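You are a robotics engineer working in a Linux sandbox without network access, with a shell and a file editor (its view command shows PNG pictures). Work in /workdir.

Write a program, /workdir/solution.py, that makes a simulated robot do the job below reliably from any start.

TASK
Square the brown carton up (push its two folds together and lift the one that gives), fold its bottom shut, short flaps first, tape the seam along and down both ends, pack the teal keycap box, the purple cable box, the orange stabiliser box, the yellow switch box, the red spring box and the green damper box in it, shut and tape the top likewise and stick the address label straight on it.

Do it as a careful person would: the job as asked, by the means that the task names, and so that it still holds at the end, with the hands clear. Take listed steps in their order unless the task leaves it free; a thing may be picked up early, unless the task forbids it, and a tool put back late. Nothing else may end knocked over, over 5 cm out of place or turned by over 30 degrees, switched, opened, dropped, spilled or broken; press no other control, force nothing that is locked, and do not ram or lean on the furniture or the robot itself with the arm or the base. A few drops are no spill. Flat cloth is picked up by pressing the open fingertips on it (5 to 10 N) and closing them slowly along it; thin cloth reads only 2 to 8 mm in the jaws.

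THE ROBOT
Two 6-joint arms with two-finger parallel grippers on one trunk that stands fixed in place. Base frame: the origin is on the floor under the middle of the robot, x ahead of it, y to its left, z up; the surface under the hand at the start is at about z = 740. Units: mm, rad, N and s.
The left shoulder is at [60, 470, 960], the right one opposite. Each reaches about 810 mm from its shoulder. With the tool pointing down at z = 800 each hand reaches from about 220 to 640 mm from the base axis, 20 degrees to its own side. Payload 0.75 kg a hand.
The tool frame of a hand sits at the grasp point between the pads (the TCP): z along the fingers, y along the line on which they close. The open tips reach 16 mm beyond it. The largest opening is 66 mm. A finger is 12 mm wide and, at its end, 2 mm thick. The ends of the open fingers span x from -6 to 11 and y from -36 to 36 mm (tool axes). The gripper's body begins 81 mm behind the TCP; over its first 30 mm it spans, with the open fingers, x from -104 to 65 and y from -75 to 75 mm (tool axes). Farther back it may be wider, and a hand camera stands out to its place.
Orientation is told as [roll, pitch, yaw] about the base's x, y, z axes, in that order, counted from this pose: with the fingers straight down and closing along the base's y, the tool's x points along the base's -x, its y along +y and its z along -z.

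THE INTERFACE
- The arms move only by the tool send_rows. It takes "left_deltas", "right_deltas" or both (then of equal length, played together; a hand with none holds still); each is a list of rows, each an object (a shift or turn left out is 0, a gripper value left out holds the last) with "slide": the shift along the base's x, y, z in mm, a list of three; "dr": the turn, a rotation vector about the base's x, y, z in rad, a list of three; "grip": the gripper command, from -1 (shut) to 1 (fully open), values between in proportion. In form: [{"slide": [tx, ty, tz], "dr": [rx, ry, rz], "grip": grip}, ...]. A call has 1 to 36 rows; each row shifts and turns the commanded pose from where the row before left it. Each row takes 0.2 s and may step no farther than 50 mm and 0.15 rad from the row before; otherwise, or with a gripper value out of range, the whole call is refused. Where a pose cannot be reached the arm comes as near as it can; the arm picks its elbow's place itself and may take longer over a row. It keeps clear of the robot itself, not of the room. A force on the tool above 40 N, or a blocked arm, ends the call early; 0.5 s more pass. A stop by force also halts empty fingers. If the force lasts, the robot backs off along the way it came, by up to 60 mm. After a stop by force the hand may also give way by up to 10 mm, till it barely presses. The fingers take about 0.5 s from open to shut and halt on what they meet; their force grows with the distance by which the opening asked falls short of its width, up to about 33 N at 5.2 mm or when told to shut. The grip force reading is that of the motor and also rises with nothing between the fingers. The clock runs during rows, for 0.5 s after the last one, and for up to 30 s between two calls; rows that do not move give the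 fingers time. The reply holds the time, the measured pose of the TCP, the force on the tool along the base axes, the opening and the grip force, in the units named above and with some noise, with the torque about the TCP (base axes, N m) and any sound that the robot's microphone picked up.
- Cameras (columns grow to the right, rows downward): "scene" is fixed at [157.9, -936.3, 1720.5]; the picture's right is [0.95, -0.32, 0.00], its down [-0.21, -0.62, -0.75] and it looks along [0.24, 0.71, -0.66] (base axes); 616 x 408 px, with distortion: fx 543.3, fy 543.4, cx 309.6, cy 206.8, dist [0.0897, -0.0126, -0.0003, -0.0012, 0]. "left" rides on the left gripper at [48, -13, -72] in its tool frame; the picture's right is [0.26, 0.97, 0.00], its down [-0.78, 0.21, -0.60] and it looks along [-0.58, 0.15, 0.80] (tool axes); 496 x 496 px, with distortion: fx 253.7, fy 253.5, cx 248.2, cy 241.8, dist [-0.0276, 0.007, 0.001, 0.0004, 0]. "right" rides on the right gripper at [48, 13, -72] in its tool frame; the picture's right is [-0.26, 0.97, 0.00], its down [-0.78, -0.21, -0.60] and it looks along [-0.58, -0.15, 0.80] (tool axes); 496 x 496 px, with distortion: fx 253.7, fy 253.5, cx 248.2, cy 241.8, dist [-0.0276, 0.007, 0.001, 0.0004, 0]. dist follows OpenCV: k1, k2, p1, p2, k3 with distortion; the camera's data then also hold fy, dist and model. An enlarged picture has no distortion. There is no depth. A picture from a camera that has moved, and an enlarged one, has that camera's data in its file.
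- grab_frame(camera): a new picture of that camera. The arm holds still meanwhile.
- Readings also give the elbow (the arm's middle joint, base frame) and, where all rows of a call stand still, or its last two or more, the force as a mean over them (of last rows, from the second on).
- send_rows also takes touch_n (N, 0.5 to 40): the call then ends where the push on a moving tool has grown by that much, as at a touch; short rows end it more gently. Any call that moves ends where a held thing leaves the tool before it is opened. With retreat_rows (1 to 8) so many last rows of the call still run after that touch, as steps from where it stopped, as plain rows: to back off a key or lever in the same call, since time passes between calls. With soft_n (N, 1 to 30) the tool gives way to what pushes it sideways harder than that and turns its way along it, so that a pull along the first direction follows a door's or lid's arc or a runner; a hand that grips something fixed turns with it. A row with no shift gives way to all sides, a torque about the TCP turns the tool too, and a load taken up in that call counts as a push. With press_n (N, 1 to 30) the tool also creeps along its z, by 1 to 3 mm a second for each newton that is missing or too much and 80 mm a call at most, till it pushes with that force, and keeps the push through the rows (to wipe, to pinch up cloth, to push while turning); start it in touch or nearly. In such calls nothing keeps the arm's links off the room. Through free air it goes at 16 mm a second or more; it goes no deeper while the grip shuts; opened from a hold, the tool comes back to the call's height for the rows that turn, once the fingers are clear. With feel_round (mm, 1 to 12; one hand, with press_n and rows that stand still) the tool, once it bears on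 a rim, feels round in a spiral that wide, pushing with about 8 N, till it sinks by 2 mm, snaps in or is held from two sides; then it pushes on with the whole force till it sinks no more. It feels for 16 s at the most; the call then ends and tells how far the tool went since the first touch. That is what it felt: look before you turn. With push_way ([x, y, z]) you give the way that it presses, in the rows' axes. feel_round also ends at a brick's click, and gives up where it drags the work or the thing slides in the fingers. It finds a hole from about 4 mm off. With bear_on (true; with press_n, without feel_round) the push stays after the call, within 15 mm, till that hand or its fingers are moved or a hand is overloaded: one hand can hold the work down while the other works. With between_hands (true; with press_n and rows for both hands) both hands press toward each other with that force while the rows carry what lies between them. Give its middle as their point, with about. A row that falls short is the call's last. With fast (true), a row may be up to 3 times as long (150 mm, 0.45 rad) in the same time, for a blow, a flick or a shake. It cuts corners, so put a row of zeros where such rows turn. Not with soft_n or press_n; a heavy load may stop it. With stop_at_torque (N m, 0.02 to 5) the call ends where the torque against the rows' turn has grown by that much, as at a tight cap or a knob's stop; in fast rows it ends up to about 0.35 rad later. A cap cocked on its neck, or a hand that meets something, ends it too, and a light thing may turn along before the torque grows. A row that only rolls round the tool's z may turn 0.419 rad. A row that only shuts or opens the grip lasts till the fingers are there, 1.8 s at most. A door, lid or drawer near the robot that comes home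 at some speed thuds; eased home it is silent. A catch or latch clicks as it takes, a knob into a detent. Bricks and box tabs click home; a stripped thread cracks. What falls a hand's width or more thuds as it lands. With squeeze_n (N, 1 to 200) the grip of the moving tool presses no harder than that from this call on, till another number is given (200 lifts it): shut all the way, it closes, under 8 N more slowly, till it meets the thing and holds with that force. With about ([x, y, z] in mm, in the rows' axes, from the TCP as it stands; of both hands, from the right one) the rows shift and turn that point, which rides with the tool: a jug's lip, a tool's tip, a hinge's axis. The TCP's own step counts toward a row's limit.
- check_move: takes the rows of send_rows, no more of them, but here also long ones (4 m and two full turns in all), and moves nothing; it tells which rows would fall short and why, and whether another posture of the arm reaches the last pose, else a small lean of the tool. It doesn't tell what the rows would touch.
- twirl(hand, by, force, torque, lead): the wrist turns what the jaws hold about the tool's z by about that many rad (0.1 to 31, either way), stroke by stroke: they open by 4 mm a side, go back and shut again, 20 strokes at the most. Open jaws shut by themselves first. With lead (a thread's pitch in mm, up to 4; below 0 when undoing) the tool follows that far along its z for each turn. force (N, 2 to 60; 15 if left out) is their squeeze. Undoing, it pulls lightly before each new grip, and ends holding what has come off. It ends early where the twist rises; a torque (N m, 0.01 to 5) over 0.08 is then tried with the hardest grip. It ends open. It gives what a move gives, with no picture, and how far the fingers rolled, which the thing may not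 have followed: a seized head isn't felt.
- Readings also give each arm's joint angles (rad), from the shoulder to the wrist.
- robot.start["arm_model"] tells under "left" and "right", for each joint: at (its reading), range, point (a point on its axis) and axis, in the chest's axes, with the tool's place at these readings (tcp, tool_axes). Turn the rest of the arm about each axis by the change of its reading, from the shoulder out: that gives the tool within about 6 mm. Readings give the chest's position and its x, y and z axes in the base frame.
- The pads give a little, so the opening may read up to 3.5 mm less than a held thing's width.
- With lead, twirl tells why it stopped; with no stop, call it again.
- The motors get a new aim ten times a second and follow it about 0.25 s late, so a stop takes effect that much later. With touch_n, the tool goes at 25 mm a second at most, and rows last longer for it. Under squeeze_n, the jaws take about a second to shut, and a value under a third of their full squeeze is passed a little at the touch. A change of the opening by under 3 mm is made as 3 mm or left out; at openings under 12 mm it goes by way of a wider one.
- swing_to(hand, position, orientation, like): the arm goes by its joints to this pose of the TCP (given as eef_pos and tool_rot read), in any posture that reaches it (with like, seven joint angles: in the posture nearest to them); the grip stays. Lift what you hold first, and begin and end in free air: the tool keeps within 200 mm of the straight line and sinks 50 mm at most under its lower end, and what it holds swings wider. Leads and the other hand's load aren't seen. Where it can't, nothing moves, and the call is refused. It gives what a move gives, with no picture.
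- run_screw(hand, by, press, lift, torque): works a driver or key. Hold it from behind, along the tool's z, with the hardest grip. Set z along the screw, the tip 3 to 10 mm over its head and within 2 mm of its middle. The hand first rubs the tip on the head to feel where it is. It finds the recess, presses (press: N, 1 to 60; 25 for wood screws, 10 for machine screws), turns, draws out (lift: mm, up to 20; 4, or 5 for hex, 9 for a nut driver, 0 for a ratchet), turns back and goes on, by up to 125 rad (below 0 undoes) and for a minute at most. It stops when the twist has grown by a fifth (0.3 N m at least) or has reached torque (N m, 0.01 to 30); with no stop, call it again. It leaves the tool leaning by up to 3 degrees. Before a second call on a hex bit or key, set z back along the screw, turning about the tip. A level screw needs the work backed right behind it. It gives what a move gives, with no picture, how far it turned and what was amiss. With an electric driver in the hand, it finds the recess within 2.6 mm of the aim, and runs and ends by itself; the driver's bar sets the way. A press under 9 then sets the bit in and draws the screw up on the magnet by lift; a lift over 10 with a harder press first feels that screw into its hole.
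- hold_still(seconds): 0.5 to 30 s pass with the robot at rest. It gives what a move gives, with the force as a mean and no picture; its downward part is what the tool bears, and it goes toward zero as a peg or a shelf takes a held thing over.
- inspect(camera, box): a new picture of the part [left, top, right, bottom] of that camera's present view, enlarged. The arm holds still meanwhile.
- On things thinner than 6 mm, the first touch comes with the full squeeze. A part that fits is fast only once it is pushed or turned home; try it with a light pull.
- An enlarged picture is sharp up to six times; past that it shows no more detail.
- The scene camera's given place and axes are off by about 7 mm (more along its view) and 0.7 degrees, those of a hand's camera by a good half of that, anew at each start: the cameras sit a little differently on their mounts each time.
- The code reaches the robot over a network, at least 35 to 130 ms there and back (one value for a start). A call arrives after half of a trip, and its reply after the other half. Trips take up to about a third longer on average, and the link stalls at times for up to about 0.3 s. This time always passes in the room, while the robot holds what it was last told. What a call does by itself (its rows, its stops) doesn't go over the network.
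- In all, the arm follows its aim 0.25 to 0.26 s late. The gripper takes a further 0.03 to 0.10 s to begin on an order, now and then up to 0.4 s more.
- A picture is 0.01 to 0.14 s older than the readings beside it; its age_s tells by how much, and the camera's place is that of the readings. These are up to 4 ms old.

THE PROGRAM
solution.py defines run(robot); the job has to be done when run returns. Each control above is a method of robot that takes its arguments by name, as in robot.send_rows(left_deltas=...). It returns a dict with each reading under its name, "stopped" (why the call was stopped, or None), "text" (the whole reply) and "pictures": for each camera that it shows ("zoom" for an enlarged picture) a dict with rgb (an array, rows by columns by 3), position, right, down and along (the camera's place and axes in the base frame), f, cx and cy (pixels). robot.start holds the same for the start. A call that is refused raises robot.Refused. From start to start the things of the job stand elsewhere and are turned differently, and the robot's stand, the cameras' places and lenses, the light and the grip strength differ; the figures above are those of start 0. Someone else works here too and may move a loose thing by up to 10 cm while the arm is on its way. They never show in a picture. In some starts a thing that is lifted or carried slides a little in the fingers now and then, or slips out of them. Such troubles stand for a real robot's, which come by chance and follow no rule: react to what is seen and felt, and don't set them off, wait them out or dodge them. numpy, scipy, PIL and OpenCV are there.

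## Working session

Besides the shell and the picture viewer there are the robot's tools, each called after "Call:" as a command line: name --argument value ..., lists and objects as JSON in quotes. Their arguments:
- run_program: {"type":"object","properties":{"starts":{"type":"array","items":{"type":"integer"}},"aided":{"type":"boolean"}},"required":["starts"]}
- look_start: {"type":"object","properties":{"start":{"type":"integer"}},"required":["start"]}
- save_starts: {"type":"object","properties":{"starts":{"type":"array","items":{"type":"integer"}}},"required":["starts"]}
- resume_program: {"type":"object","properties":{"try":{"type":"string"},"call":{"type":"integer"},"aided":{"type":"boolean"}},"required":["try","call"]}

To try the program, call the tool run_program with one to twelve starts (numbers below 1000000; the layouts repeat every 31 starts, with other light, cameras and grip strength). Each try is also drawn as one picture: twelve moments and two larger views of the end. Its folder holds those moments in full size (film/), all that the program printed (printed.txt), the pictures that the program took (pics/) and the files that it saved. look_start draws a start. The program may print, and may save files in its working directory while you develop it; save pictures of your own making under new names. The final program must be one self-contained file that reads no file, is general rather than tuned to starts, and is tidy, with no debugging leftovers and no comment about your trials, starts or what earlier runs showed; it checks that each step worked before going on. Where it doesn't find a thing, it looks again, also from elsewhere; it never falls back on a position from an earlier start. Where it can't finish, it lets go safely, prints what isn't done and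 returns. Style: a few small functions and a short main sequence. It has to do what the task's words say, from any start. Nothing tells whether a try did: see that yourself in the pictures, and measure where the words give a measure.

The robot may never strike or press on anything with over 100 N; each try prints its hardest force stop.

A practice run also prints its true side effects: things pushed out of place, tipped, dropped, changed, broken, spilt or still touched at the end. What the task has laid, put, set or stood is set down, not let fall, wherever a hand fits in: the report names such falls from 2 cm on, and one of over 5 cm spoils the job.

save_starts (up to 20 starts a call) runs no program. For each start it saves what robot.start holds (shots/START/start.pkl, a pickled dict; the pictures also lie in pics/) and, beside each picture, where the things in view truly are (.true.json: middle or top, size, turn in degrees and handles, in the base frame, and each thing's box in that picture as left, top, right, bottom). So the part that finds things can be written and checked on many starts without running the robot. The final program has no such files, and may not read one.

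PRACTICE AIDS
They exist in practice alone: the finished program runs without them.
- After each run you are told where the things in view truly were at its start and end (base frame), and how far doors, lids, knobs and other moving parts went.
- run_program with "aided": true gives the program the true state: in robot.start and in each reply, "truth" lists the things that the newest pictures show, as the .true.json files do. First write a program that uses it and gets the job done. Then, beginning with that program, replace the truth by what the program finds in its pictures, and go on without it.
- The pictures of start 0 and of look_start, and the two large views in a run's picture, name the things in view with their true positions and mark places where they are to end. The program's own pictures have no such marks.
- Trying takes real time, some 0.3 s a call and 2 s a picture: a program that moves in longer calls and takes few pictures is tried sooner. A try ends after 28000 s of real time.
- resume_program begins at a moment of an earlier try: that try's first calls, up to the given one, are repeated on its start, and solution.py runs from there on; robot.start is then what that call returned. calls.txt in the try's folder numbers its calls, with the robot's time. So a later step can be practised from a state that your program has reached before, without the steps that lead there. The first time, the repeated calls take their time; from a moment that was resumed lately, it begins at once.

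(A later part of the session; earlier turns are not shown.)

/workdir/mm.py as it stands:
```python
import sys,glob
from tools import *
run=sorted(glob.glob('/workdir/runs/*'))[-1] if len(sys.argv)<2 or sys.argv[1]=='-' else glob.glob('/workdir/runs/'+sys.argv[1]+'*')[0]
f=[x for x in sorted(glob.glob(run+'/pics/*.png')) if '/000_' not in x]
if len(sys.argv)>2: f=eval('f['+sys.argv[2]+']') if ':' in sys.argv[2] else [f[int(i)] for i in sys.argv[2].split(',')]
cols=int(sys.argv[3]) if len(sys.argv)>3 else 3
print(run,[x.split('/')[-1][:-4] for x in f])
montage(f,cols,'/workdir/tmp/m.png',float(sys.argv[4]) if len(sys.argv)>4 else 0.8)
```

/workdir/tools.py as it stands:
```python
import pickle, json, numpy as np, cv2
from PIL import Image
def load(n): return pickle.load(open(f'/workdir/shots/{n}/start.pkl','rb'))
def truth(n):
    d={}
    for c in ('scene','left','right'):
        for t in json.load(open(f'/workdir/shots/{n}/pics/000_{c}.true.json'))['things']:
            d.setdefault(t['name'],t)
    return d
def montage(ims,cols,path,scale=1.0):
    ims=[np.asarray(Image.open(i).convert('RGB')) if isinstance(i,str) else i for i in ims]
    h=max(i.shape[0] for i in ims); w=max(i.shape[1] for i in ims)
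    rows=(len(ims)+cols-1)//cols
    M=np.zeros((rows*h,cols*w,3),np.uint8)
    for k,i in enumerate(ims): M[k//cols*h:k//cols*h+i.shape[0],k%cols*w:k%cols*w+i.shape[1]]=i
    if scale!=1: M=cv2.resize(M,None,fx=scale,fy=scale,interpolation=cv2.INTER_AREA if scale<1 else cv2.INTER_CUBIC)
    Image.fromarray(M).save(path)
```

Call:
resume_program --try "033_start0" --call 55 --aided true

```text
start 0: the program ran to its end; ended at 114 s after 22 calls; force stops 0; side effects: none; picture: runs/037_start0/film.png
truly, at the start (base frame, mm): brown carton middle [476.0, 90.0, 742.0], turned -90.0 degrees; teal keycap box middle [350.0, 297.0, 758.0], turned -171.0 degrees; brown carton inside top [434.0, 90.0, 823.0], turned -90.0 degrees; purple cable box middle [675.0, 276.0, 758.0], turned -111.0 degrees; orange stabiliser box middle [565.0, 276.0, 758.0], turned -35.0 degrees; yellow switch box middle [327.0, 436.0, 758.0], turned 48.0 degrees; red spring box middle [566.0, 486.0, 758.0], turned 163.0 degrees; green damper box middle [657.0, 169.0, 758.0], turned -115.0 degrees; address label middle [561.0, -400.0, 815.0], turned -90.0 degrees; brown carton back bottom flap middle [387.0, -70.0, 751.0], turned to 0.0 degrees (shut 90.0, open 0.0); brown carton front bottom flap middle [387.0, 90.0, 742.0], turned to 0.0 degrees (shut 90.0, open 0.0); brown carton left bottom flap middle [391.0, 125.0, 748.0], turned to 0.0 degrees (shut 90.0, open 0.0); brown carton right bottom flap middle [391.0, -105.0, 745.0], turned to -0.0 degrees (shut 90.0, open 0.0); brown carton back wall middle [476.0, -70.0, 751.0], turned to 178.0 degrees (shut 90.0, open 0.0); brown carton left wall middle [476.0, 125.0, 748.0], turned to 2.0 degrees (shut 90.0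, open 0.0); brown carton right wall middle [476.0, -105.0, 745.0], turned to 2.0 degrees (shut 90.0, open 0.0)
truly, at the end (base frame, mm): brown carton middle [340.0, 0.0, 869.0], turned -75.0 degrees; teal keycap box middle [350.0, 297.0, 758.0], turned -171.0 degrees; brown carton inside top [419.0, 21.0, 911.0], turned -75.0 degrees; purple cable box middle [675.0, 276.0, 758.0], turned -111.0 degrees; orange stabiliser box middle [565.0, 276.0, 758.0], turned -35.0 degrees; yellow switch box middle [327.0, 436.0, 758.0], turned 48.0 degrees; red spring box middle [566.0, 486.0, 758.0], turned 163.0 degrees; green damper box middle [657.0, 169.0, 758.0], turned -115.0 degrees; address label middle [561.0, -400.0, 815.0], turned -90.0 degrees; brown carton back bottom flap middle [500.0, 37.0, 958.0], turned to -1.3 degrees (shut 90.0, open 0.0); brown carton left bottom flap middle [390.0, 131.0, 954.0], turned to 0.0 degrees (shut 90.0, open 0.0); brown carton back wall middle [499.0, 36.0, 869.0], turned to 92.2 degrees (shut 90.0, open 0.0); brown carton front bottom flap middle [340.0, 0.0, 958.0], turned to 0.1 degrees (shut 90.0, open 0.0); brown carton left wall middle [390.0, 131.0, 869.0], turned to 87.8 degrees (shut 90.0, open 0.0); brown carton right bottom flap middle [449.0, -95.0, 954.0], turned to 0.0 degrees (shut 90.0, open 0.0); brown carton right wall middle [449.0, -95.0, 869.0], turned to 87.8 degrees (shut 90.0, open 0.0)
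truly, parts that move: brown carton back bottom flap turns from 90 (shut) to 0 (open) degrees: 0 at the start, -2 to 0.6 on the way, -1.3 at the end; brown carton front bottom flap turns from 90 (shut) to 0 (open) degrees: 0 at the start, 0 to 0.1 on the way, 0.1 at the end; brown carton left bottom flap turns from 90 (shut) to 0 (open) degrees: 0 at the start, 0 to 0 on the way, 0 at the end; brown carton right bottom flap turns from 90 (shut) to 0 (open) degrees: -0 at the start, -0 to -0 on the way, 0 at the end; brown carton back wall turns from 90 (shut) to 0 (open) degrees: 178 at the start, 88.1 to 178 on the way, 92.2 at the end; brown carton left wall turns from 90 (shut) to 0 (open) degrees: 2 at the start, 2 to 91.9 on the way, 87.8 at the end; brown carton right wall turns from 90 (shut) to 0 (open) degrees: 2 at the start, 2 to 91.9 on the way, 87.8 at the end; brown carton right top flap turns from 90 (shut) to 0 (open) degrees: -0 at the start, -0 to -0 on the way, -0 at the end
resumed at 71.8 82.6
    K [438.  55. 824.] top [ 1.   -0.06  0.  ] left az 86 th 92 e0.5 bb=0 bt=0 rb=0 rt=0
t95.2 l tip [291. 154. 978.] err [0. 0. 0.] F [ 0. -2.  5.] gap 49.9
0 [  63.    1.  156. -163.   68.   83.]
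t97.2 l tip [291. 114. 904.] err [0. 0. 0.] F [1. 4. 6.] gap 49.9
t99.5 l tip [338.  61. 906.] err [-1. -2.  0.] F [-3.  5.  4.] gap 49.9
2.4
    K [438.  56. 824.] top [ 1.   -0.06 -0.  ] left az 86 th 92 e0.6 bb=0 bt=0 fb=0 lb=0 rb=0
t103.9 l tip [ 378.   46. 1001.] err [-0. -1. -1.] F [-1. -1. -7.] gap 2.4
    K [424.  46. 886.] top [ 0.87  0.01 -0.49] left az 92 th 90 e0.6 bb=0 fb=0 lb=0 rb=0
[  59.    6.  120. -135.   22.   72.]
t106.4 l tip [ 428.   41. 1032.] err [-0. -1. -2.] F [-6.  7. -4.] gap 2.4
    K [418.  34. 912.] top [ 0.58  0.04 -0.82] left az 97 th 89 e0.5 bb=0 fb=0 lb=0 rb=0
[ 50.   9.  97.  -1.  21. -46.]
t109.2 l tip [488.  52. 980.] err [-1. -0. -2.] F [-9.  5. -3.] gap 2.4
    K [415.  24. 891.] top [ 0.04 -0.05 -1.  ] left az 106 th 88 e0.6 bb=-2 fb=0 lb=0 rb=0
[ 36.  26.  75.  34.  49. -55.]
t110.8 l tip [489.  51. 969.] err [ 0. -1. -0.] F [ 1. -1.  2.] gap 2.4
    K [416.  23. 881.] top [ 0.04 -0.05 -1.  ] left az 106 th 88 e0.6 bb=-2 fb=0 lb=0 rb=0
    K [419.  18. 869.] top [-0.  0. -1.] left az 105 th 88 e0.5 bb=-1 fb=0 lb=0 rb=0
```

```bash
cd /workdir; python3 mm.py - 1: 4 0.6
```

```text
/workdir/runs/037_start0 ['074_scene', '080_zoom', '083_zoom', '085_scene', '087_scene', '089_scene', '091_scene', '093_scene', '096_scene', '097_zoom']
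```

View /workdir/tmp/m.png

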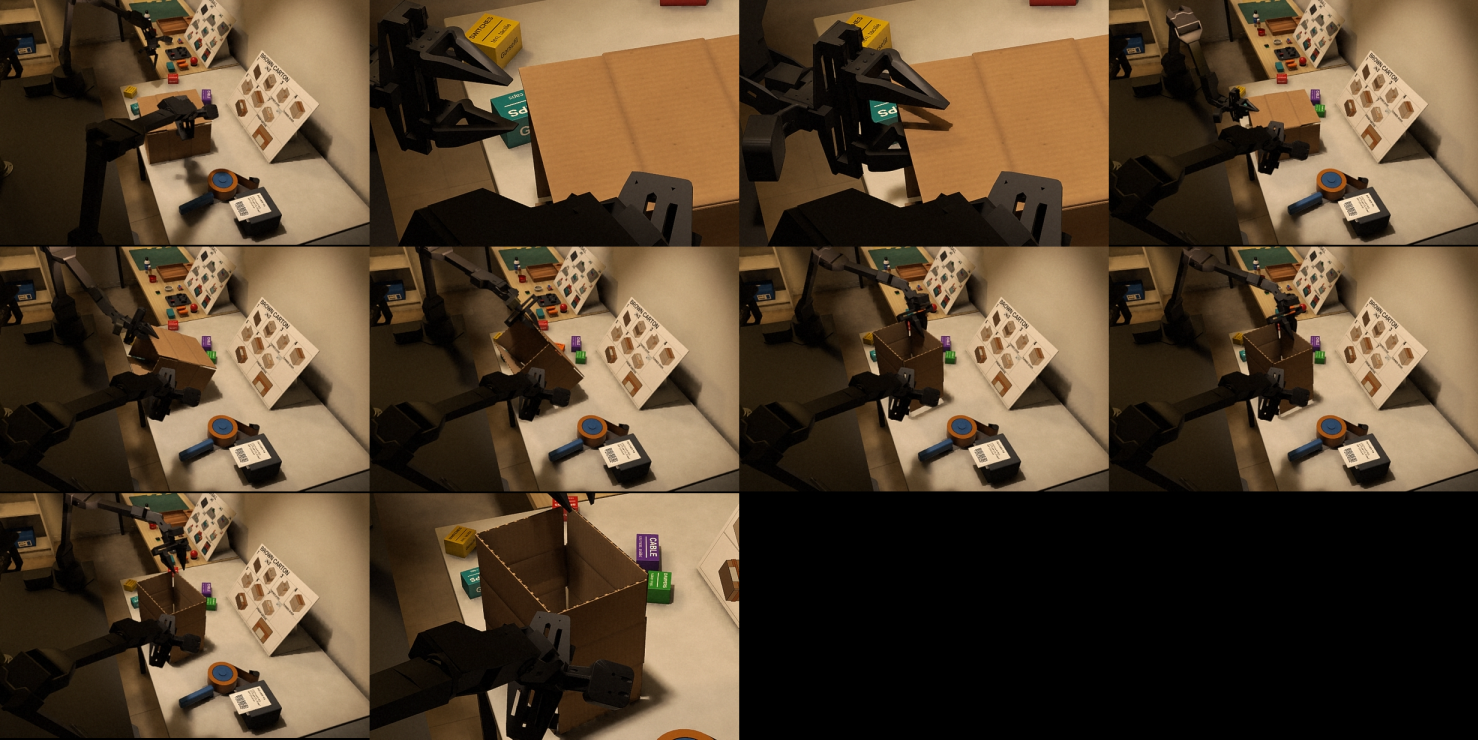

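```bash
cd /workdir; ls; cat core.py
```

```text
__pycache__
core.py
dev.py
dry.py
dv.py
kin.py
mm.py
pics
runs
shots
solution.py
start0
tmp
tools.py
import numpy as np
import cv2
from scipy.optimize import least_squares
from scipy.spatial.transform import Rotation

TABLE = 740.0
UP = np.array([0.0, 0.0, 1.0])
TIP = np.array([2.5, 0.0, 16.0])          # middle of the shut fingertips, tool axes
LIMITS = np.array([[-3.05, 3.05], [-1.81, 1.22], [0.04, 3.10], [-3.05, 3.05], [-1.83, 2.19], [-3.05, 3.05]])
STIFFNESS = np.array([157.0, 280, 400, 76, 170, 40]) * 1000          # N mm a radian
LIMP = np.array([0, 3.0, 1.85, 8.3, 4.6, 0]) / 1e6                   # radians of sag for each N mm of the arm's weight
UPPER_ARM, FOREARM, HAND = np.array([59.55, 0.0, 300.0]), 300.0, 199.8
SHELF = ((255, 785), (130, 850))          # how far ahead and how high the robot's own frame reaches
HULL = np.array([[2, y, z] for y in (-38, 0, 38) for z in (16, -35)] + [[x, y, -95] for x in (-30, 30) for y in (-80, 80)]
                + [[x, y, z] for x in (-104, 0, 65) for y in (-35, 35) for z in (-81, -140)], float)     # outline of a hand


class Failed(Exception):
    """A step that did not work."""


# ---------------------------------------------------------------- geometry

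def vec(*values):
    return np.array(values, float)


def unit(v):
    return np.asarray(v, float) / np.linalg.norm(v)


def turn(v):
    return cv2.Rodrigues(np.asarray(v, float).reshape(3, 1))[0]


def turn_of(R):
    return Rotation.from_matrix(R).as_rotvec()


def about(axis, degrees):
    return turn(unit(axis) * np.radians(degrees))


def rot_y(a):
    c, s = np.cos(a), np.sin(a)
    return np.array([[c, 0, s], [0, 1, 0], [-s, 0, c]])


def rot_z(a):
    c, s = np.cos(a), np.sin(a)
    return np.array([[c, -s, 0], [s, c, 0], [0, 0, 1]])


def frame(R=np.eye(3), p=(0, 0, 0)):
    T = np.eye(4)
    T[:3, :3], T[:3, 3] = R, p
    return T


def inverse(T):
    return frame(T[:3, :3].T, -T[:3, :3].T @ T[:3, 3])


def apply(T, points):
    return np.asarray(points, float) @ T[:3, :3].T + T[:3, 3]


def shifted(T, v):
    return frame(T[:3, :3], T[:3, 3] + v)


def blend(A, B, t):
    return frame(turn(t * turn_of(B[:3, :3] @ A[:3, :3].T)) @ A[:3, :3], A[:3, 3] + t * (B[:3, 3] - A[:3, 3]))


def pointing(azimuth, dip, roll=0.0):
    """Tool axes: fingers toward azimuth, dip degrees below level; at roll 0 they close level, camera underneath."""
    return rot_z(np.radians(azimuth)) @ rot_y(np.radians(90 + dip)) @ rot_z(np.radians(roll))


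def tip_at(point, R, offset=TIP):
    return frame(R, np.asarray(point, float) - R @ offset)


# ---------------------------------------------------------------- the arms

class Arm:
    """One arm: its kinematics, how they err, and where it was last told to be."""

    def __init__(self, side, reading):
        self.side, self.sign = side, -1 if side == "left" else 1
        self.shoulder = vec(60, -470 * self.sign, 960)
        self.offsets = np.zeros(6)
        self.lag = np.zeros(6)
        self.point, self.load, self.weight, self.centre = TIP, np.zeros((0, 3)), 0.0, np.zeros(3)
        self.read(reading)
        self.anchor()

    def read(self, reading):
        self.q = np.array(reading[self.side + "_joint angles"])[[0, 1, 3, 4, 5, 6]]
        R = Rotation.from_euler("xyz", reading[self.side + "_tool_rot"]).as_matrix() @ np.diag([-1.0, 1, -1])
        self.told = frame(R, reading[self.side + "_eef_pos"])
        self.force = np.array(reading[self.side + "_contact_force"])
        self.gap = reading[self.side + "_finger_gap"]

    def anchor(self):
        """Take the present place as the one that was asked for; only right while nothing is pressed on."""
        self.goal, self.push = self.q.copy(), np.zeros(3)
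        self.sent = self.q + self.give(self.q, self.push)[0]
        self.aim = self.forward(self.sent + self.lag)

    def chain(self, q):
        """The joints' axes, a point on each, and the tool's pose."""
        waist = rot_z(self.sign * q[0])
        upper = waist @ rot_y(q[1])
        fore = upper @ rot_y(q[2]) @ rot_z(self.sign * q[3])
        hand = fore @ rot_y(q[4]) @ rot_z(self.sign * q[5])
        elbow = self.shoulder + upper @ UPPER_ARM
        wrist = elbow + FOREARM * fore[:, 2]
        axes = np.array([self.sign * UP, waist[:, 1], waist[:, 1], self.sign * fore[:, 2], fore[:, 1], self.sign * hand[:, 2]])
        return axes, np.array([self.shoulder, self.shoulder, elbow, wrist, wrist, wrist]), frame(hand, wrist + HAND * hand[:, 2])

    def forward(self, q):
        return self.chain(q)[2]

    def torques(self, q, push):
        """What the joints must give to bear the arm itself, and to bear its load and push with this force."""
        axes, pivots, T = self.chain(q)
        places = np.array([pivots[2], pivots[3], T[:3, 3], apply(T, self.centre), apply(T, self.point)])
        forces = np.r_[np.outer([8.2, 9.5, 4.4, self.weight], UP), [push]]
        each = np.einsum("jk,ijk->ij", axes, np.cross(places[:, None] - pivots, forces[:, None]))
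        each[0, 2:] = 0
        return each[:3].sum(axis=0), each[3:].sum(axis=0)

    def solutions(self, T):
        """Joint angles for a pose, with the wrist bent either way."""
        d = T[:3, 3] - HAND * T[:3, 2] - self.shoulder
        upper, crank = np.linalg.norm(UPPER_ARM), np.arctan2(UPPER_ARM[0], UPPER_ARM[2])
        c = (d @ d - upper ** 2 - FOREARM ** 2) / (2 * upper * FOREARM)
        if abs(c) > 0.995:
            return []
        bend, waist = np.arccos(c), np.arctan2(d[1], d[0])
        lean = np.arctan2(np.hypot(d[0], d[1]), d[2]) - np.arctan2(FOREARM * np.sin(bend), upper + FOREARM * c)
        M = (rot_z(waist) @ rot_y(lean + bend)).T @ T[:3, :3]
        return [vec(self.sign * waist, lean - crank, bend + crank, self.sign * np.arctan2(f * M[1, 2], f * M[0, 2]),
                    f * np.arccos(np.clip(M[2, 2], -1, 1)), self.sign * np.arctan2(f * M[2, 1], -f * M[2, 0]))
                for f in (1, -1)]

    def error(self, q):
        return self.offsets

    def true(self, q=None):
        q = self.q if q is None else q
        return self.forward(q + self.error(q))

    def postures(self, T, near=None):
        """Readings at which the tool truly is at T: all there are, or only the one that follows on near."""
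        found = [q - self.error(q - self.error(q)) for q in self.solutions(T)]
        if near is not None and found:
            for q in found:
                q[[3, 5]] += 2 * np.pi * np.round((near - q)[[3, 5]] / (2 * np.pi))
            found = [min(found, key=lambda q: np.abs(q - near).sum())]
        return [q for q in found if (q > LIMITS[:, 0]).all() and (q < LIMITS[:, 1]).all()]

    def outline(self, q):
        """Points on the hand, on what it holds and round the forearm."""
        _, pivots, T = self.chain(q)
        forearm = np.linspace(pivots[3], pivots[2], 4)[:, None] + 35 * np.r_[np.eye(3), -np.eye(3)]
        return np.r_[apply(T, np.r_[HULL, self.load]), forearm.reshape(-1, 3)]

    def give(self, q, push):
        """How far the soft joints yield to weight and push, and how far each trails its command by friction."""
        own, other = self.torques(q, push)
        return LIMP * own + other / STIFFNESS, vec(2.6, 8.5 + 0.0015 * abs(own[1] + other[1]), 5.5, 3, 5, 1.6) / 1000

    def row(self, state):
        """The row that brings the joints to state[:6] and the push to state[6:], with their trailing made up for."""
        self.goal, self.push = state[:6], state[6:]
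        extra, limit = self.give(self.goal, self.push)
        q = self.goal + extra
        self.lag = np.clip(self.lag + 10 * (q - self.sent), -limit, limit)
        aim, last = self.forward(np.clip(q + self.lag, *LIMITS.T)), self.aim
        slide, dr = aim[:3, 3] - last[:3, 3], turn_of(aim[:3, :3] @ last[:3, :3].T)
        slide, dr = slide * min(1, 49 / max(np.linalg.norm(slide), 1e-9)), dr * min(1, 0.148 / max(np.linalg.norm(dr), 1e-9))
        self.sent, self.aim = q, frame(turn(dr) @ last[:3, :3], last[:3, 3] + slide)
        return {"slide": slide.tolist(), "dr": dr.tolist()}

    def line(self, poses, step=20.0, start=None):
        """States along straight lines through the poses, one for each row. A pose may come as (pose, push)."""
        state = np.r_[self.goal, self.push] if start is None else start
        q, pushed, path = state[:6], state[6:], []
        last = self.true(q)
        for pose in poses:
            T, push = (pose[0], np.asarray(pose[1], float)) if isinstance(pose, tuple) else (pose, np.zeros(3))
            n = int(max(np.linalg.norm(T[:3, 3] - last[:3, 3]) / step, np.linalg.norm(push - pushed) / step,
                        np.linalg.norm(turn_of(T[:3, :3] @ last[:3, :3].T)) / min(0.11, step / 150))) + 1
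            for t in np.arange(1, n + 1) / n:
                found = self.postures(blend(last, T, t), q)
                if not found:
                    raise Failed(f"the {self.side} arm cannot reach {np.round(T[:3, 3])}")
                q = found[0]
                path.append(np.r_[q, pushed + t * (push - pushed)])
            last, pushed = T, push
        return path

    def best(self, *ways):
        """Of several ways through poses, the one that suits the arm best: its number and the posture to begin it in."""
        options = []
        for number, poses in enumerate(ways):
            for q in self.postures(poses[0]):
                try:
                    path = np.array([q] + [state[:6] for state in self.line(poses, 25, np.r_[q, 0, 0, 0])])
                except Failed:
                    continue
                slack = np.minimum(path - LIMITS[:, 0], LIMITS[:, 1] - path).min()
                cost = 6 * np.abs(np.diff(path, axis=0)).max() + 8 * max(0, 0.25 - slack) + 0.1 * np.abs(q - self.goal).sum()
                options.append((cost + 0.3 * number / len(ways), number, q))
        if not options:
            raise Failed(f"the {self.side} arm cannot reach {np.round(ways[0][-1][:3, 3])}")
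        return min(options, key=lambda option: option[0])[1:]

    def sweep(self, *postures):
        """States on the way through postures, each joint turning evenly."""
        path = []
        for a, b in zip((self.goal,) + postures, postures):
            poses = [self.forward(q) for q in np.linspace(a, b, 9)]
            pace = max(max(np.linalg.norm(A[:3, 3] - B[:3, 3]) / 36, np.linalg.norm(turn_of(A[:3, :3] @ B[:3, :3].T)) / 0.12)
                       for A, B in zip(poses, poses[1:]))
            n = int(max(8 * pace, np.abs(b - a).max() / 0.14)) + 1
            path += [np.r_[q, 0, 0, 0] for q in np.linspace(a, b, n + 1)[1:]]
        return path


class Rig:
    """The robot with its two arms."""

    def __init__(self, robot):
        self.robot = robot
        self.left, self.right = Arm("left", robot.start), Arm("right", robot.start)
        self.arms = (self.left, self.right)
        self.reply, self.obstacles = robot.start, {}

    def send(self, rows, **options):
        self.reply = self.robot.send_rows(**{arm.side + "_deltas": r for arm, r in rows.items()}, **options)
        for arm in self.arms:
            arm.read(self.reply)
        cut = self.reply["stopped"] or "out of reach" in self.reply["text"]
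        if cut:
            for arm in rows:
                arm.anchor()
                arm.aim = arm.told
        return not cut

    def play(self, paths, grips=None, free=False, **options):
        """Play joint paths together, the shorter one slowed down. False if the motion was cut short."""
        n = max(map(len, paths.values()))
        times = np.r_[np.arange(1, n), n - 0.4, n - 0.1, n] / n          # easing off keeps the soft joints from overshooting
        for arm, path in paths.items():
            knots = np.array([np.r_[arm.goal, arm.push]] + list(path))
            paths[arm] = np.array([np.interp(times * len(path), np.arange(len(knots)), k) for k in knots.T]).T
        for i in range(0, len(times), 36):
            rows = {arm: [arm.row(q) for q in path[i:i + 36]] for arm, path in paths.items()}
            for arm, grip in (grips or {}).items():
                rows[arm][0]["grip"] = grip
            if not self.send(rows, **options):
                return False
        if free:
            for arm in paths:
                arm.anchor()
        return True

    def go(self, arm, *poses, step=20.0, **options):
        return self.play({arm: arm.line(poses, step)}, **options)

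    def clearance(self, arm, q):
        """How far the arm in this posture keeps from the table, the things on it, the trunk and the other arm."""
        points, other = arm.outline(q), self.arms[arm is self.left]
        gaps = [points[:, 2].min() - TABLE, *[np.maximum(points[:, 0] - x, points[:, 2] - z).min() for x, z in SHELF],
                np.linalg.norm(points[:, None] - other.outline(other.goal), axis=2).min() - 45]
        for T, half in self.obstacles.values():
            gaps.append((np.abs(apply(inverse(T), points)) - half).max(axis=1).min())
        return min(gaps)

    def way(self, arm, q):
        """A path to the posture q that keeps clear of everything, if need be by way of raised postures."""
        a = arm.goal

        def raised(p, share, waist=None):
            return np.r_[p[0] if waist is None else waist, p[1:3] + share * (vec(-0.45, 1.85) - p[1:3]), p[3:]]

        detours = [()] + [vias for share in (0.25, 0.5, 1.0) for vias in (
            (raised((a + q) / 2, share),), (raised(q, share),), (raised(a, share),), (raised(a, share), raised(q, share)))]
        detours.append((raised(a, 1), raised(a, 1, 0.2), raised(q, 1, 0.2), raised(q, 1)))
        ends, best = [self.clearance(arm, p) for p in (a, q)], (-np.inf, None)
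        for vias in detours:
            path = arm.sweep(*vias, q)
            spare = min(self.clearance(arm, state[:6]) - min(35, ends[0] - 4 + 4 * i, ends[1] - 4 + 4 * (len(path) - i - 1))
                        for i, state in enumerate(path))
            best = max(best, (spare, path), key=lambda option: option[0])
            if spare >= 0:
                break
        if best[0] < -25:
            raise Failed(f"the {arm.side} arm finds no clear way")
        return best[1]

    def travel(self, arm, *ways, grip=None):
        """Go through free air to the beginning of the best of these ways, and tell which that is."""
        number, q = arm.best(*ways)
        for _ in range(3):
            self.play({arm: self.way(arm, q)}, None if grip is None else {arm: grip}, free=True)
            if np.abs(arm.q - q).max() < 0.35:
                return number
            arm.anchor()
        raise Failed(f"the {arm.side} arm did not get to its place")

    def settle(self, arm, T):
        """Take up what is left of the way to T, in free air."""
        arm.anchor()
        return self.go(arm, T, free=True)

    def grip(self, arm, value, **options):
        self.send({arm: [{"grip": value}]}, **options)
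        return arm.gap
```

```bash
cd /workdir; cat dv.py; echo ------; cat solution.py; echo ------; cat dry.py; echo -----; cat mm.py; tail -5 runs/037_start0/calls.txt
```

```text
"""development helpers: logging, resuming, pictures"""
import pickle, glob, copy, os
from core import *
from dev import project, rays, onplane
np.set_printoptions(precision=2,suppress=True,linewidth=200)
D=np.radians
class Dev(Rig):
    quiet=False
    def __init__(s,robot,src=None):
        s.log={}
        if src:
            s.robot=robot
            log=pickle.load(open(glob.glob('/workdir/runs/'+src+'*')[0]+'/log.pkl','rb')); now=robot.start.get('time')
            t=max(k for k in log if k<=now+.01) if now is not None else max(log)
            s.left,s.right,s.mem=pickle.loads(log[t]); s.arms=(s.left,s.right); s.log={k:v for k,v in log.items() if k<=t}; print('resumed at',t,now); s.reply=robot.start
            for a in s.arms:
                if not hasattr(a,'push'): a.push=np.zeros(3); a.sent=a.goal.copy(); a.point=TIP
                if not hasattr(a,'load'): a.load=np.zeros((0,3))
                if not hasattr(a,'weight'): a.weight=0.; a.centre=np.zeros(3); a.sent=a.goal+a.give(a.goal,a.push)[0]
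            s.obstacles=s.mem.setdefault('obstacles',{})
        else:
            super().__init__(robot); s.mem={'scene':{k:v for k,v in robot.start['pictures']['scene'].items() if k!='rgb'},'obstacles':s.obstacles}
        s.truth=robot.start.get('truth')
    def save(s):
        s.log[s.reply['time']]=pickle.dumps((s.left,s.right,s.mem)); pickle.dump(s.log,open('log.pkl','wb'))
    def send(s,rows,**o):
        ok=super().send(rows,**o)
        for l in s.reply['text'].split('\n'):
            if l and not l.startswith(('left_','right_','time','chest','left joints','right joints','stops so')): print('   >>',l[:110])
        s.save(); return ok
    def play(s,paths,grips=None,free=False,**o):
        want={a:a.true(p[-1][:6]) for a,p in paths.items()}
        ok=super().play(paths,grips,free,**o); s.save()
        if not s.quiet:
            for a in paths: s.show(a,want[a])
        return ok
    def show(s,a,W=None):
        T=a.true(); W=a.true(a.goal) if W is None else W
        print(f"t{s.reply['time']} {a.side[0]} tip",apply(T,TIP).round(0),'err',(apply(T,TIP)-apply(W,TIP)).round(0),'F',a.force.round(0),'gap',a.gap)
    def pic(s,c,tag=None):
        r=s.robot.grab_frame(camera=c); return s._got(r,c,tag)
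    def _got(s,r,c,tag):
        p=r['pictures'][c]; s.truth=r.get('truth')
        if tag: pickle.dump(dict(pic=p,q={a.side:a.q for a in s.arms},truth=s.truth),open(tag+'.pkl','wb'))
        return p
    def zoom(s,c,box,tag=None): return s._got(s.robot.inspect(camera=c,box=[int(b) for b in box]),'zoom',tag)
    def around(s,X,r,tag=None):
        p=s.mem['scene']; u=project(p,X); k=r*p['f']/((np.array(X)-p['position'])@p['along'])
        return s.zoom('scene',[max(0,u[0]-1.5*k),max(0,u[1]-k),min(615,u[0]+1.5*k),min(407,u[1]+k)],tag)
    def thing(s,name): return next((t for t in s.truth or [] if t['name']==name),None)
    def state(s,names=('brown carton',)):
        o=[]
        for t in s.truth or []:
            if 'now' in t: o.append(''.join(w[0] for w in t['name'].split()[2:])+'=%d'%t['now'])
            elif t['name'] in names: o.append(f"{t['name'].split()[-1]} {[int(v) for v in t['centre']]} yaw {t.get('yaw')} tilt {t.get('tilt')}")
        print('    ',' '.join(sorted(o)))
    def wait(s,t): s.robot.hold_still(seconds=t)
GUN_C=np.array([141.5,-50.5,0])   # roller centre in the truth frame of the gun
def gunpose(t,guess):
    """frame at the roller's centre from a truth entry"""
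    def res(v):
        Q=turn(v)@guess
        return np.r_[Q@[-93.4,-17,0]-(np.array(t['handles'][0])-t['centre']),
                     (np.degrees(np.arccos(abs(Q[2,2])))-min(t['tilt'],180-t['tilt']))*1.5,
                     1.5*np.hypot(*Q[:2,0])*((np.degrees(np.arctan2(Q[1,0],Q[0,0]))-t['yaw']+180)%360-180),v*3]
    Q=turn(least_squares(res,np.zeros(3)).x)@guess
    return frame(Q,np.array(t['centre'])+Q@GUN_C)
def gun_axes(az,a):
    """gun upright, drawn toward azimuth az, handle leaning a degrees that way"""
    return rot_z(D(az+90))@about([1,0,0],a)@rot_y(D(90))
H60=pointing(0,90).T@rot_y(D(60))
def gun_now(b,arm,show=True):
    t=b.thing('blue tape gun')
    if not t: return None
    G=gunpose(t,arm.true()[:3,:3]@H60); H=inverse(arm.true())@G
    if show: print('   roller',G[:3,3].round(0),'in tool',H[:3,3].round(0),np.degrees(turn_of(H[:3,:3]@H60.T)).round(0))
    return H

def cartonpose(truth,guess=None):
    """frame at the middle of the tube (x to the top end, y to the left fold, z from front to back wall), and the walls' angle"""
    E={t['name'][13:]:t for t in truth if t['name'].startswith('brown carton')}
    def model(v):
        th=v[6]; e=vec(0,-np.cos(th),np.sin(th)); A=vec(0,115,0)-80*e; B=vec(0,-115,0)-80*e; C=B+160*e; Dd=A+160*e; X=vec(1,0,0); n=vec(0,np.sin(th),np.cos(th))
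        P={'':((A+B)/2-1.5*UP,None),'left wall':(Dd,-X),'back wall':(C,-X),'right wall':(B,-X)}
        for end,s in (('bottom',-1),('top',1)):
            P[f'front {end} flap']=((A+B)/2+48*s*X,vec(0,-s,0)); P[f'back {end} flap']=((C+Dd)/2+48*s*X,vec(0,s,0))
            P[f'left {end} flap']=((A+Dd)/2+44*s*X,-s*e); P[f'right {end} flap']=((B+C)/2+44*s*X,s*e)
        return P
    def res(v,G):
        Q=turn(v[:3])@G; P=model(v); r=[]
        for k,t in E.items():
            if k in P:
                r+=list(Q@P[k][0]+v[3:6]-t.get('pivot',t.get('centre')))
                if P[k][1] is not None: r+=list(60*(Q@P[k][1]-t['axis']))
                if k in('left wall','right wall'): r.append(2*(np.degrees(v[6])-t['now']))
                if k=='back wall': r.append(2*(np.degrees(v[6])-179.5+t['now']))
        return np.r_[r,v[:3]*.1,(v[6]-np.pi/2)*.1]
    c=np.mean([t.get('centre',t.get('top')) for t in E.values()],0)
    fits=[(least_squares(res,np.r_[0,0,0,c,1.2],args=(G,)),G) for G in (np.eye(3),rot_y(np.pi/2),rot_y(-np.pi/2),rot_z(np.pi)@rot_y(np.pi/2),rot_z(np.pi)@rot_y(-np.pi/2))]
    f,G=min(fits,key=lambda x:x[0].cost); v=f.x
    return frame(turn(v[:3])@G,v[3:6]),np.degrees(v[6]),np.sqrt(2*f.cost/len(f.fun))
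def seecarton(b,cam='scene',show=True):
    if fake(b): return b.mem['K'],b.mem['th']
    b.pic(cam); K,th,e=cartonpose(b.truth); K=b.mem['K']=K; b.mem['th']=th; b.obstacles['carton']=(K,vec(130,118+80*abs(np.cos(D(th))),3+80*np.sin(D(th))))
    if show:
        fl=' '.join(sorted(''.join(w[0] for w in t['name'].split()[2:4])+'=%d'%t['now'] for t in b.truth if t['name'].endswith('flap')))
        print('    K',K[:3,3].round(0),'top',K[:3,0].round(2),'left az %.0f'%np.degrees(np.arctan2(K[1,1],K[0,1])),'th %.0f e%.1f'%(th,e),fl)
    b.save(); return K,th
def fake(b): return b.robot.__class__.__name__=='Fake'
def axes(z,y):
    y=unit(y); z=unit(z-y*(y@z)); return np.column_stack([np.cross(y,z),y,z])
------
import sys; sys.path.insert(0,'/workdir')
from dv import *
def run(robot):
    b=Dev(robot,'033'); L,R=b.arms; b.quiet=True; R.point=TIP
    b.mem['K']=frame(about(UP,-4),[438,55,824]); K,th=seecarton(b)
    b.go(R,tip_at([330,-250,960],pointing(60,60,90)),step=30,free=True)
    h=80
    yaw0=np.arctan2(K[1,0],K[0,0]); goal=vec(410,30)
    def at(t,c):
        f=t*np.pi/2; return frame(rot_z(yaw0+t*(D(15)-yaw0))@rot_y(f),[*(K[:2,3]+t*(goal-K[:2,3])),740+c+130*np.sin(f)+(h+3)*np.cos(f)])
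    Hs=[frame(pointing(az,0,roll),vec(-113,10,h+1.5)) for az,roll in ((-42,90),)]
    back=lambda d: frame(p=[0,0,-d])
    n=b.travel(L,*[[shifted(K@H@back(75),[0,40,60]),K@H@back(70),K@H]+[at(t,15)@H for t in np.linspace(.1,1,10)]+[at(1,0)@H@back(60)] for H in Hs],grip=.5); H=Hs[n]; b.show(L); print(n,np.degrees(L.q).round())
    b.go(L,K@H@back(70),free=True); b.show(L); b.around([330,80,900],110); b.go(L,K@H,step=12); b.around([330,80,900],110); b.show(L); print(b.grip(L,-1)); seecarton(b)
    for ts in ((.1,.2,.3),(.4,.5,.6),(.7,.8,.9,1)):
        b.go(L,*[at(t,12)@H for t in ts],step=15); b.show(L); seecarton(b); print(np.degrees(L.q).round())
    b.go(L,at(1,0)@H,step=6); b.show(L); seecarton(b)
    b.grip(L,0.2); b.go(L,at(1,0)@H@back(60)); seecarton(b); b.around([410,20,860],200)
------
"""kinematic dry run of solution.py: python3 dry.py [start]"""
import sys,os,runpy,json
sys.path.insert(0,'/workdir')
from dv import *
import tools
class Fake:
    class Refused(Exception): pass
    def __init__(s,n):
        s.start=tools.load(n); s.start['truth']=list(tools.truth(n).values()); s.t=0; s.rig=None; s.gap={'left':66,'right':66}
    def reply(s):
        r=dict(s.start); r['time']=s.t; r['text']=''
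        for a in s.rig.arms:
            T=a.forward(a.goal); r[a.side+'_eef_pos']=T[:3,3]; r[a.side+'_tool_rot']=Rotation.from_matrix(T[:3,:3]@np.diag([-1,1,-1])).as_euler('xyz')
            r[a.side+'_joint angles']=np.insert(a.goal,2,0); r[a.side+'_finger_gap']=s.gap[a.side]
        r['pictures']=dict(s.start['pictures'],zoom=s.start['pictures']['scene']); return r
    def send_rows(s,**k):
        for h in s.gap:
            for row in k.get(h+'_deltas',[]):
                if 'grip' in row: s.gap[h]=33*(row['grip']+1)
        s.t=round(s.t+.5+.2*len(k.get('left_deltas') or k.get('right_deltas')),1); return s.reply()
    def grab_frame(s,**k): return s.reply()
    inspect=hold_still=grab_frame
f=Fake(int(sys.argv[1]) if len(sys.argv)>1 else 0)
init=Dev.__init__
def patched(s,robot,src=None):
    if src: robot.start['time']=float(os.environ.get('T',1e9))
    init(s,robot,src); f.rig=s; s.quiet=not os.environ.get('V'); s.state=lambda *a:None
    if src: f.t=max(s.log)
Dev.__init__=patched
oj=Arm.postures
def j2(s,T,near=None):
    q=oj(s,T,near)
    if not q: j2.last=(T[:3,3].round(0),[np.degrees(x).round(0) for x in s.solutions(T)],None if near is None else np.degrees(near).round(0))
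    return q
Arm.postures=j2
import atexit
atexit.register(lambda: hasattr(j2,'last') and print('last unreachable',*j2.last))
os.chdir('/workdir/tmp'); runpy.run_path('/workdir/solution.py')['run'](f); print('dry ok',f.t)
-----
import sys,glob
from tools import *
run=sorted(glob.glob('/workdir/runs/*'))[-1] if len(sys.argv)<2 or sys.argv[1]=='-' else glob.glob('/workdir/runs/'+sys.argv[1]+'*')[0]
f=[x for x in sorted(glob.glob(run+'/pics/*.png')) if '/000_' not in x]
if len(sys.argv)>2: f=eval('f['+sys.argv[2]+']') if ':' in sys.argv[2] else [f[int(i)] for i in sys.argv[2].split(',')]
cols=int(sys.argv[3]) if len(sys.argv)>3 else 3
print(run,[x.split('/')[-1][:-4] for x in f])
montage(f,cols,'/workdir/tmp/m.png',float(sys.argv[4]) if len(sys.argv)>4 else 0.8)
73 110.8 s grab_frame
74 111.9 s send_rows
75 113.7 s send_rows
76 113.8 s grab_frame
77 114.0 s inspect
```

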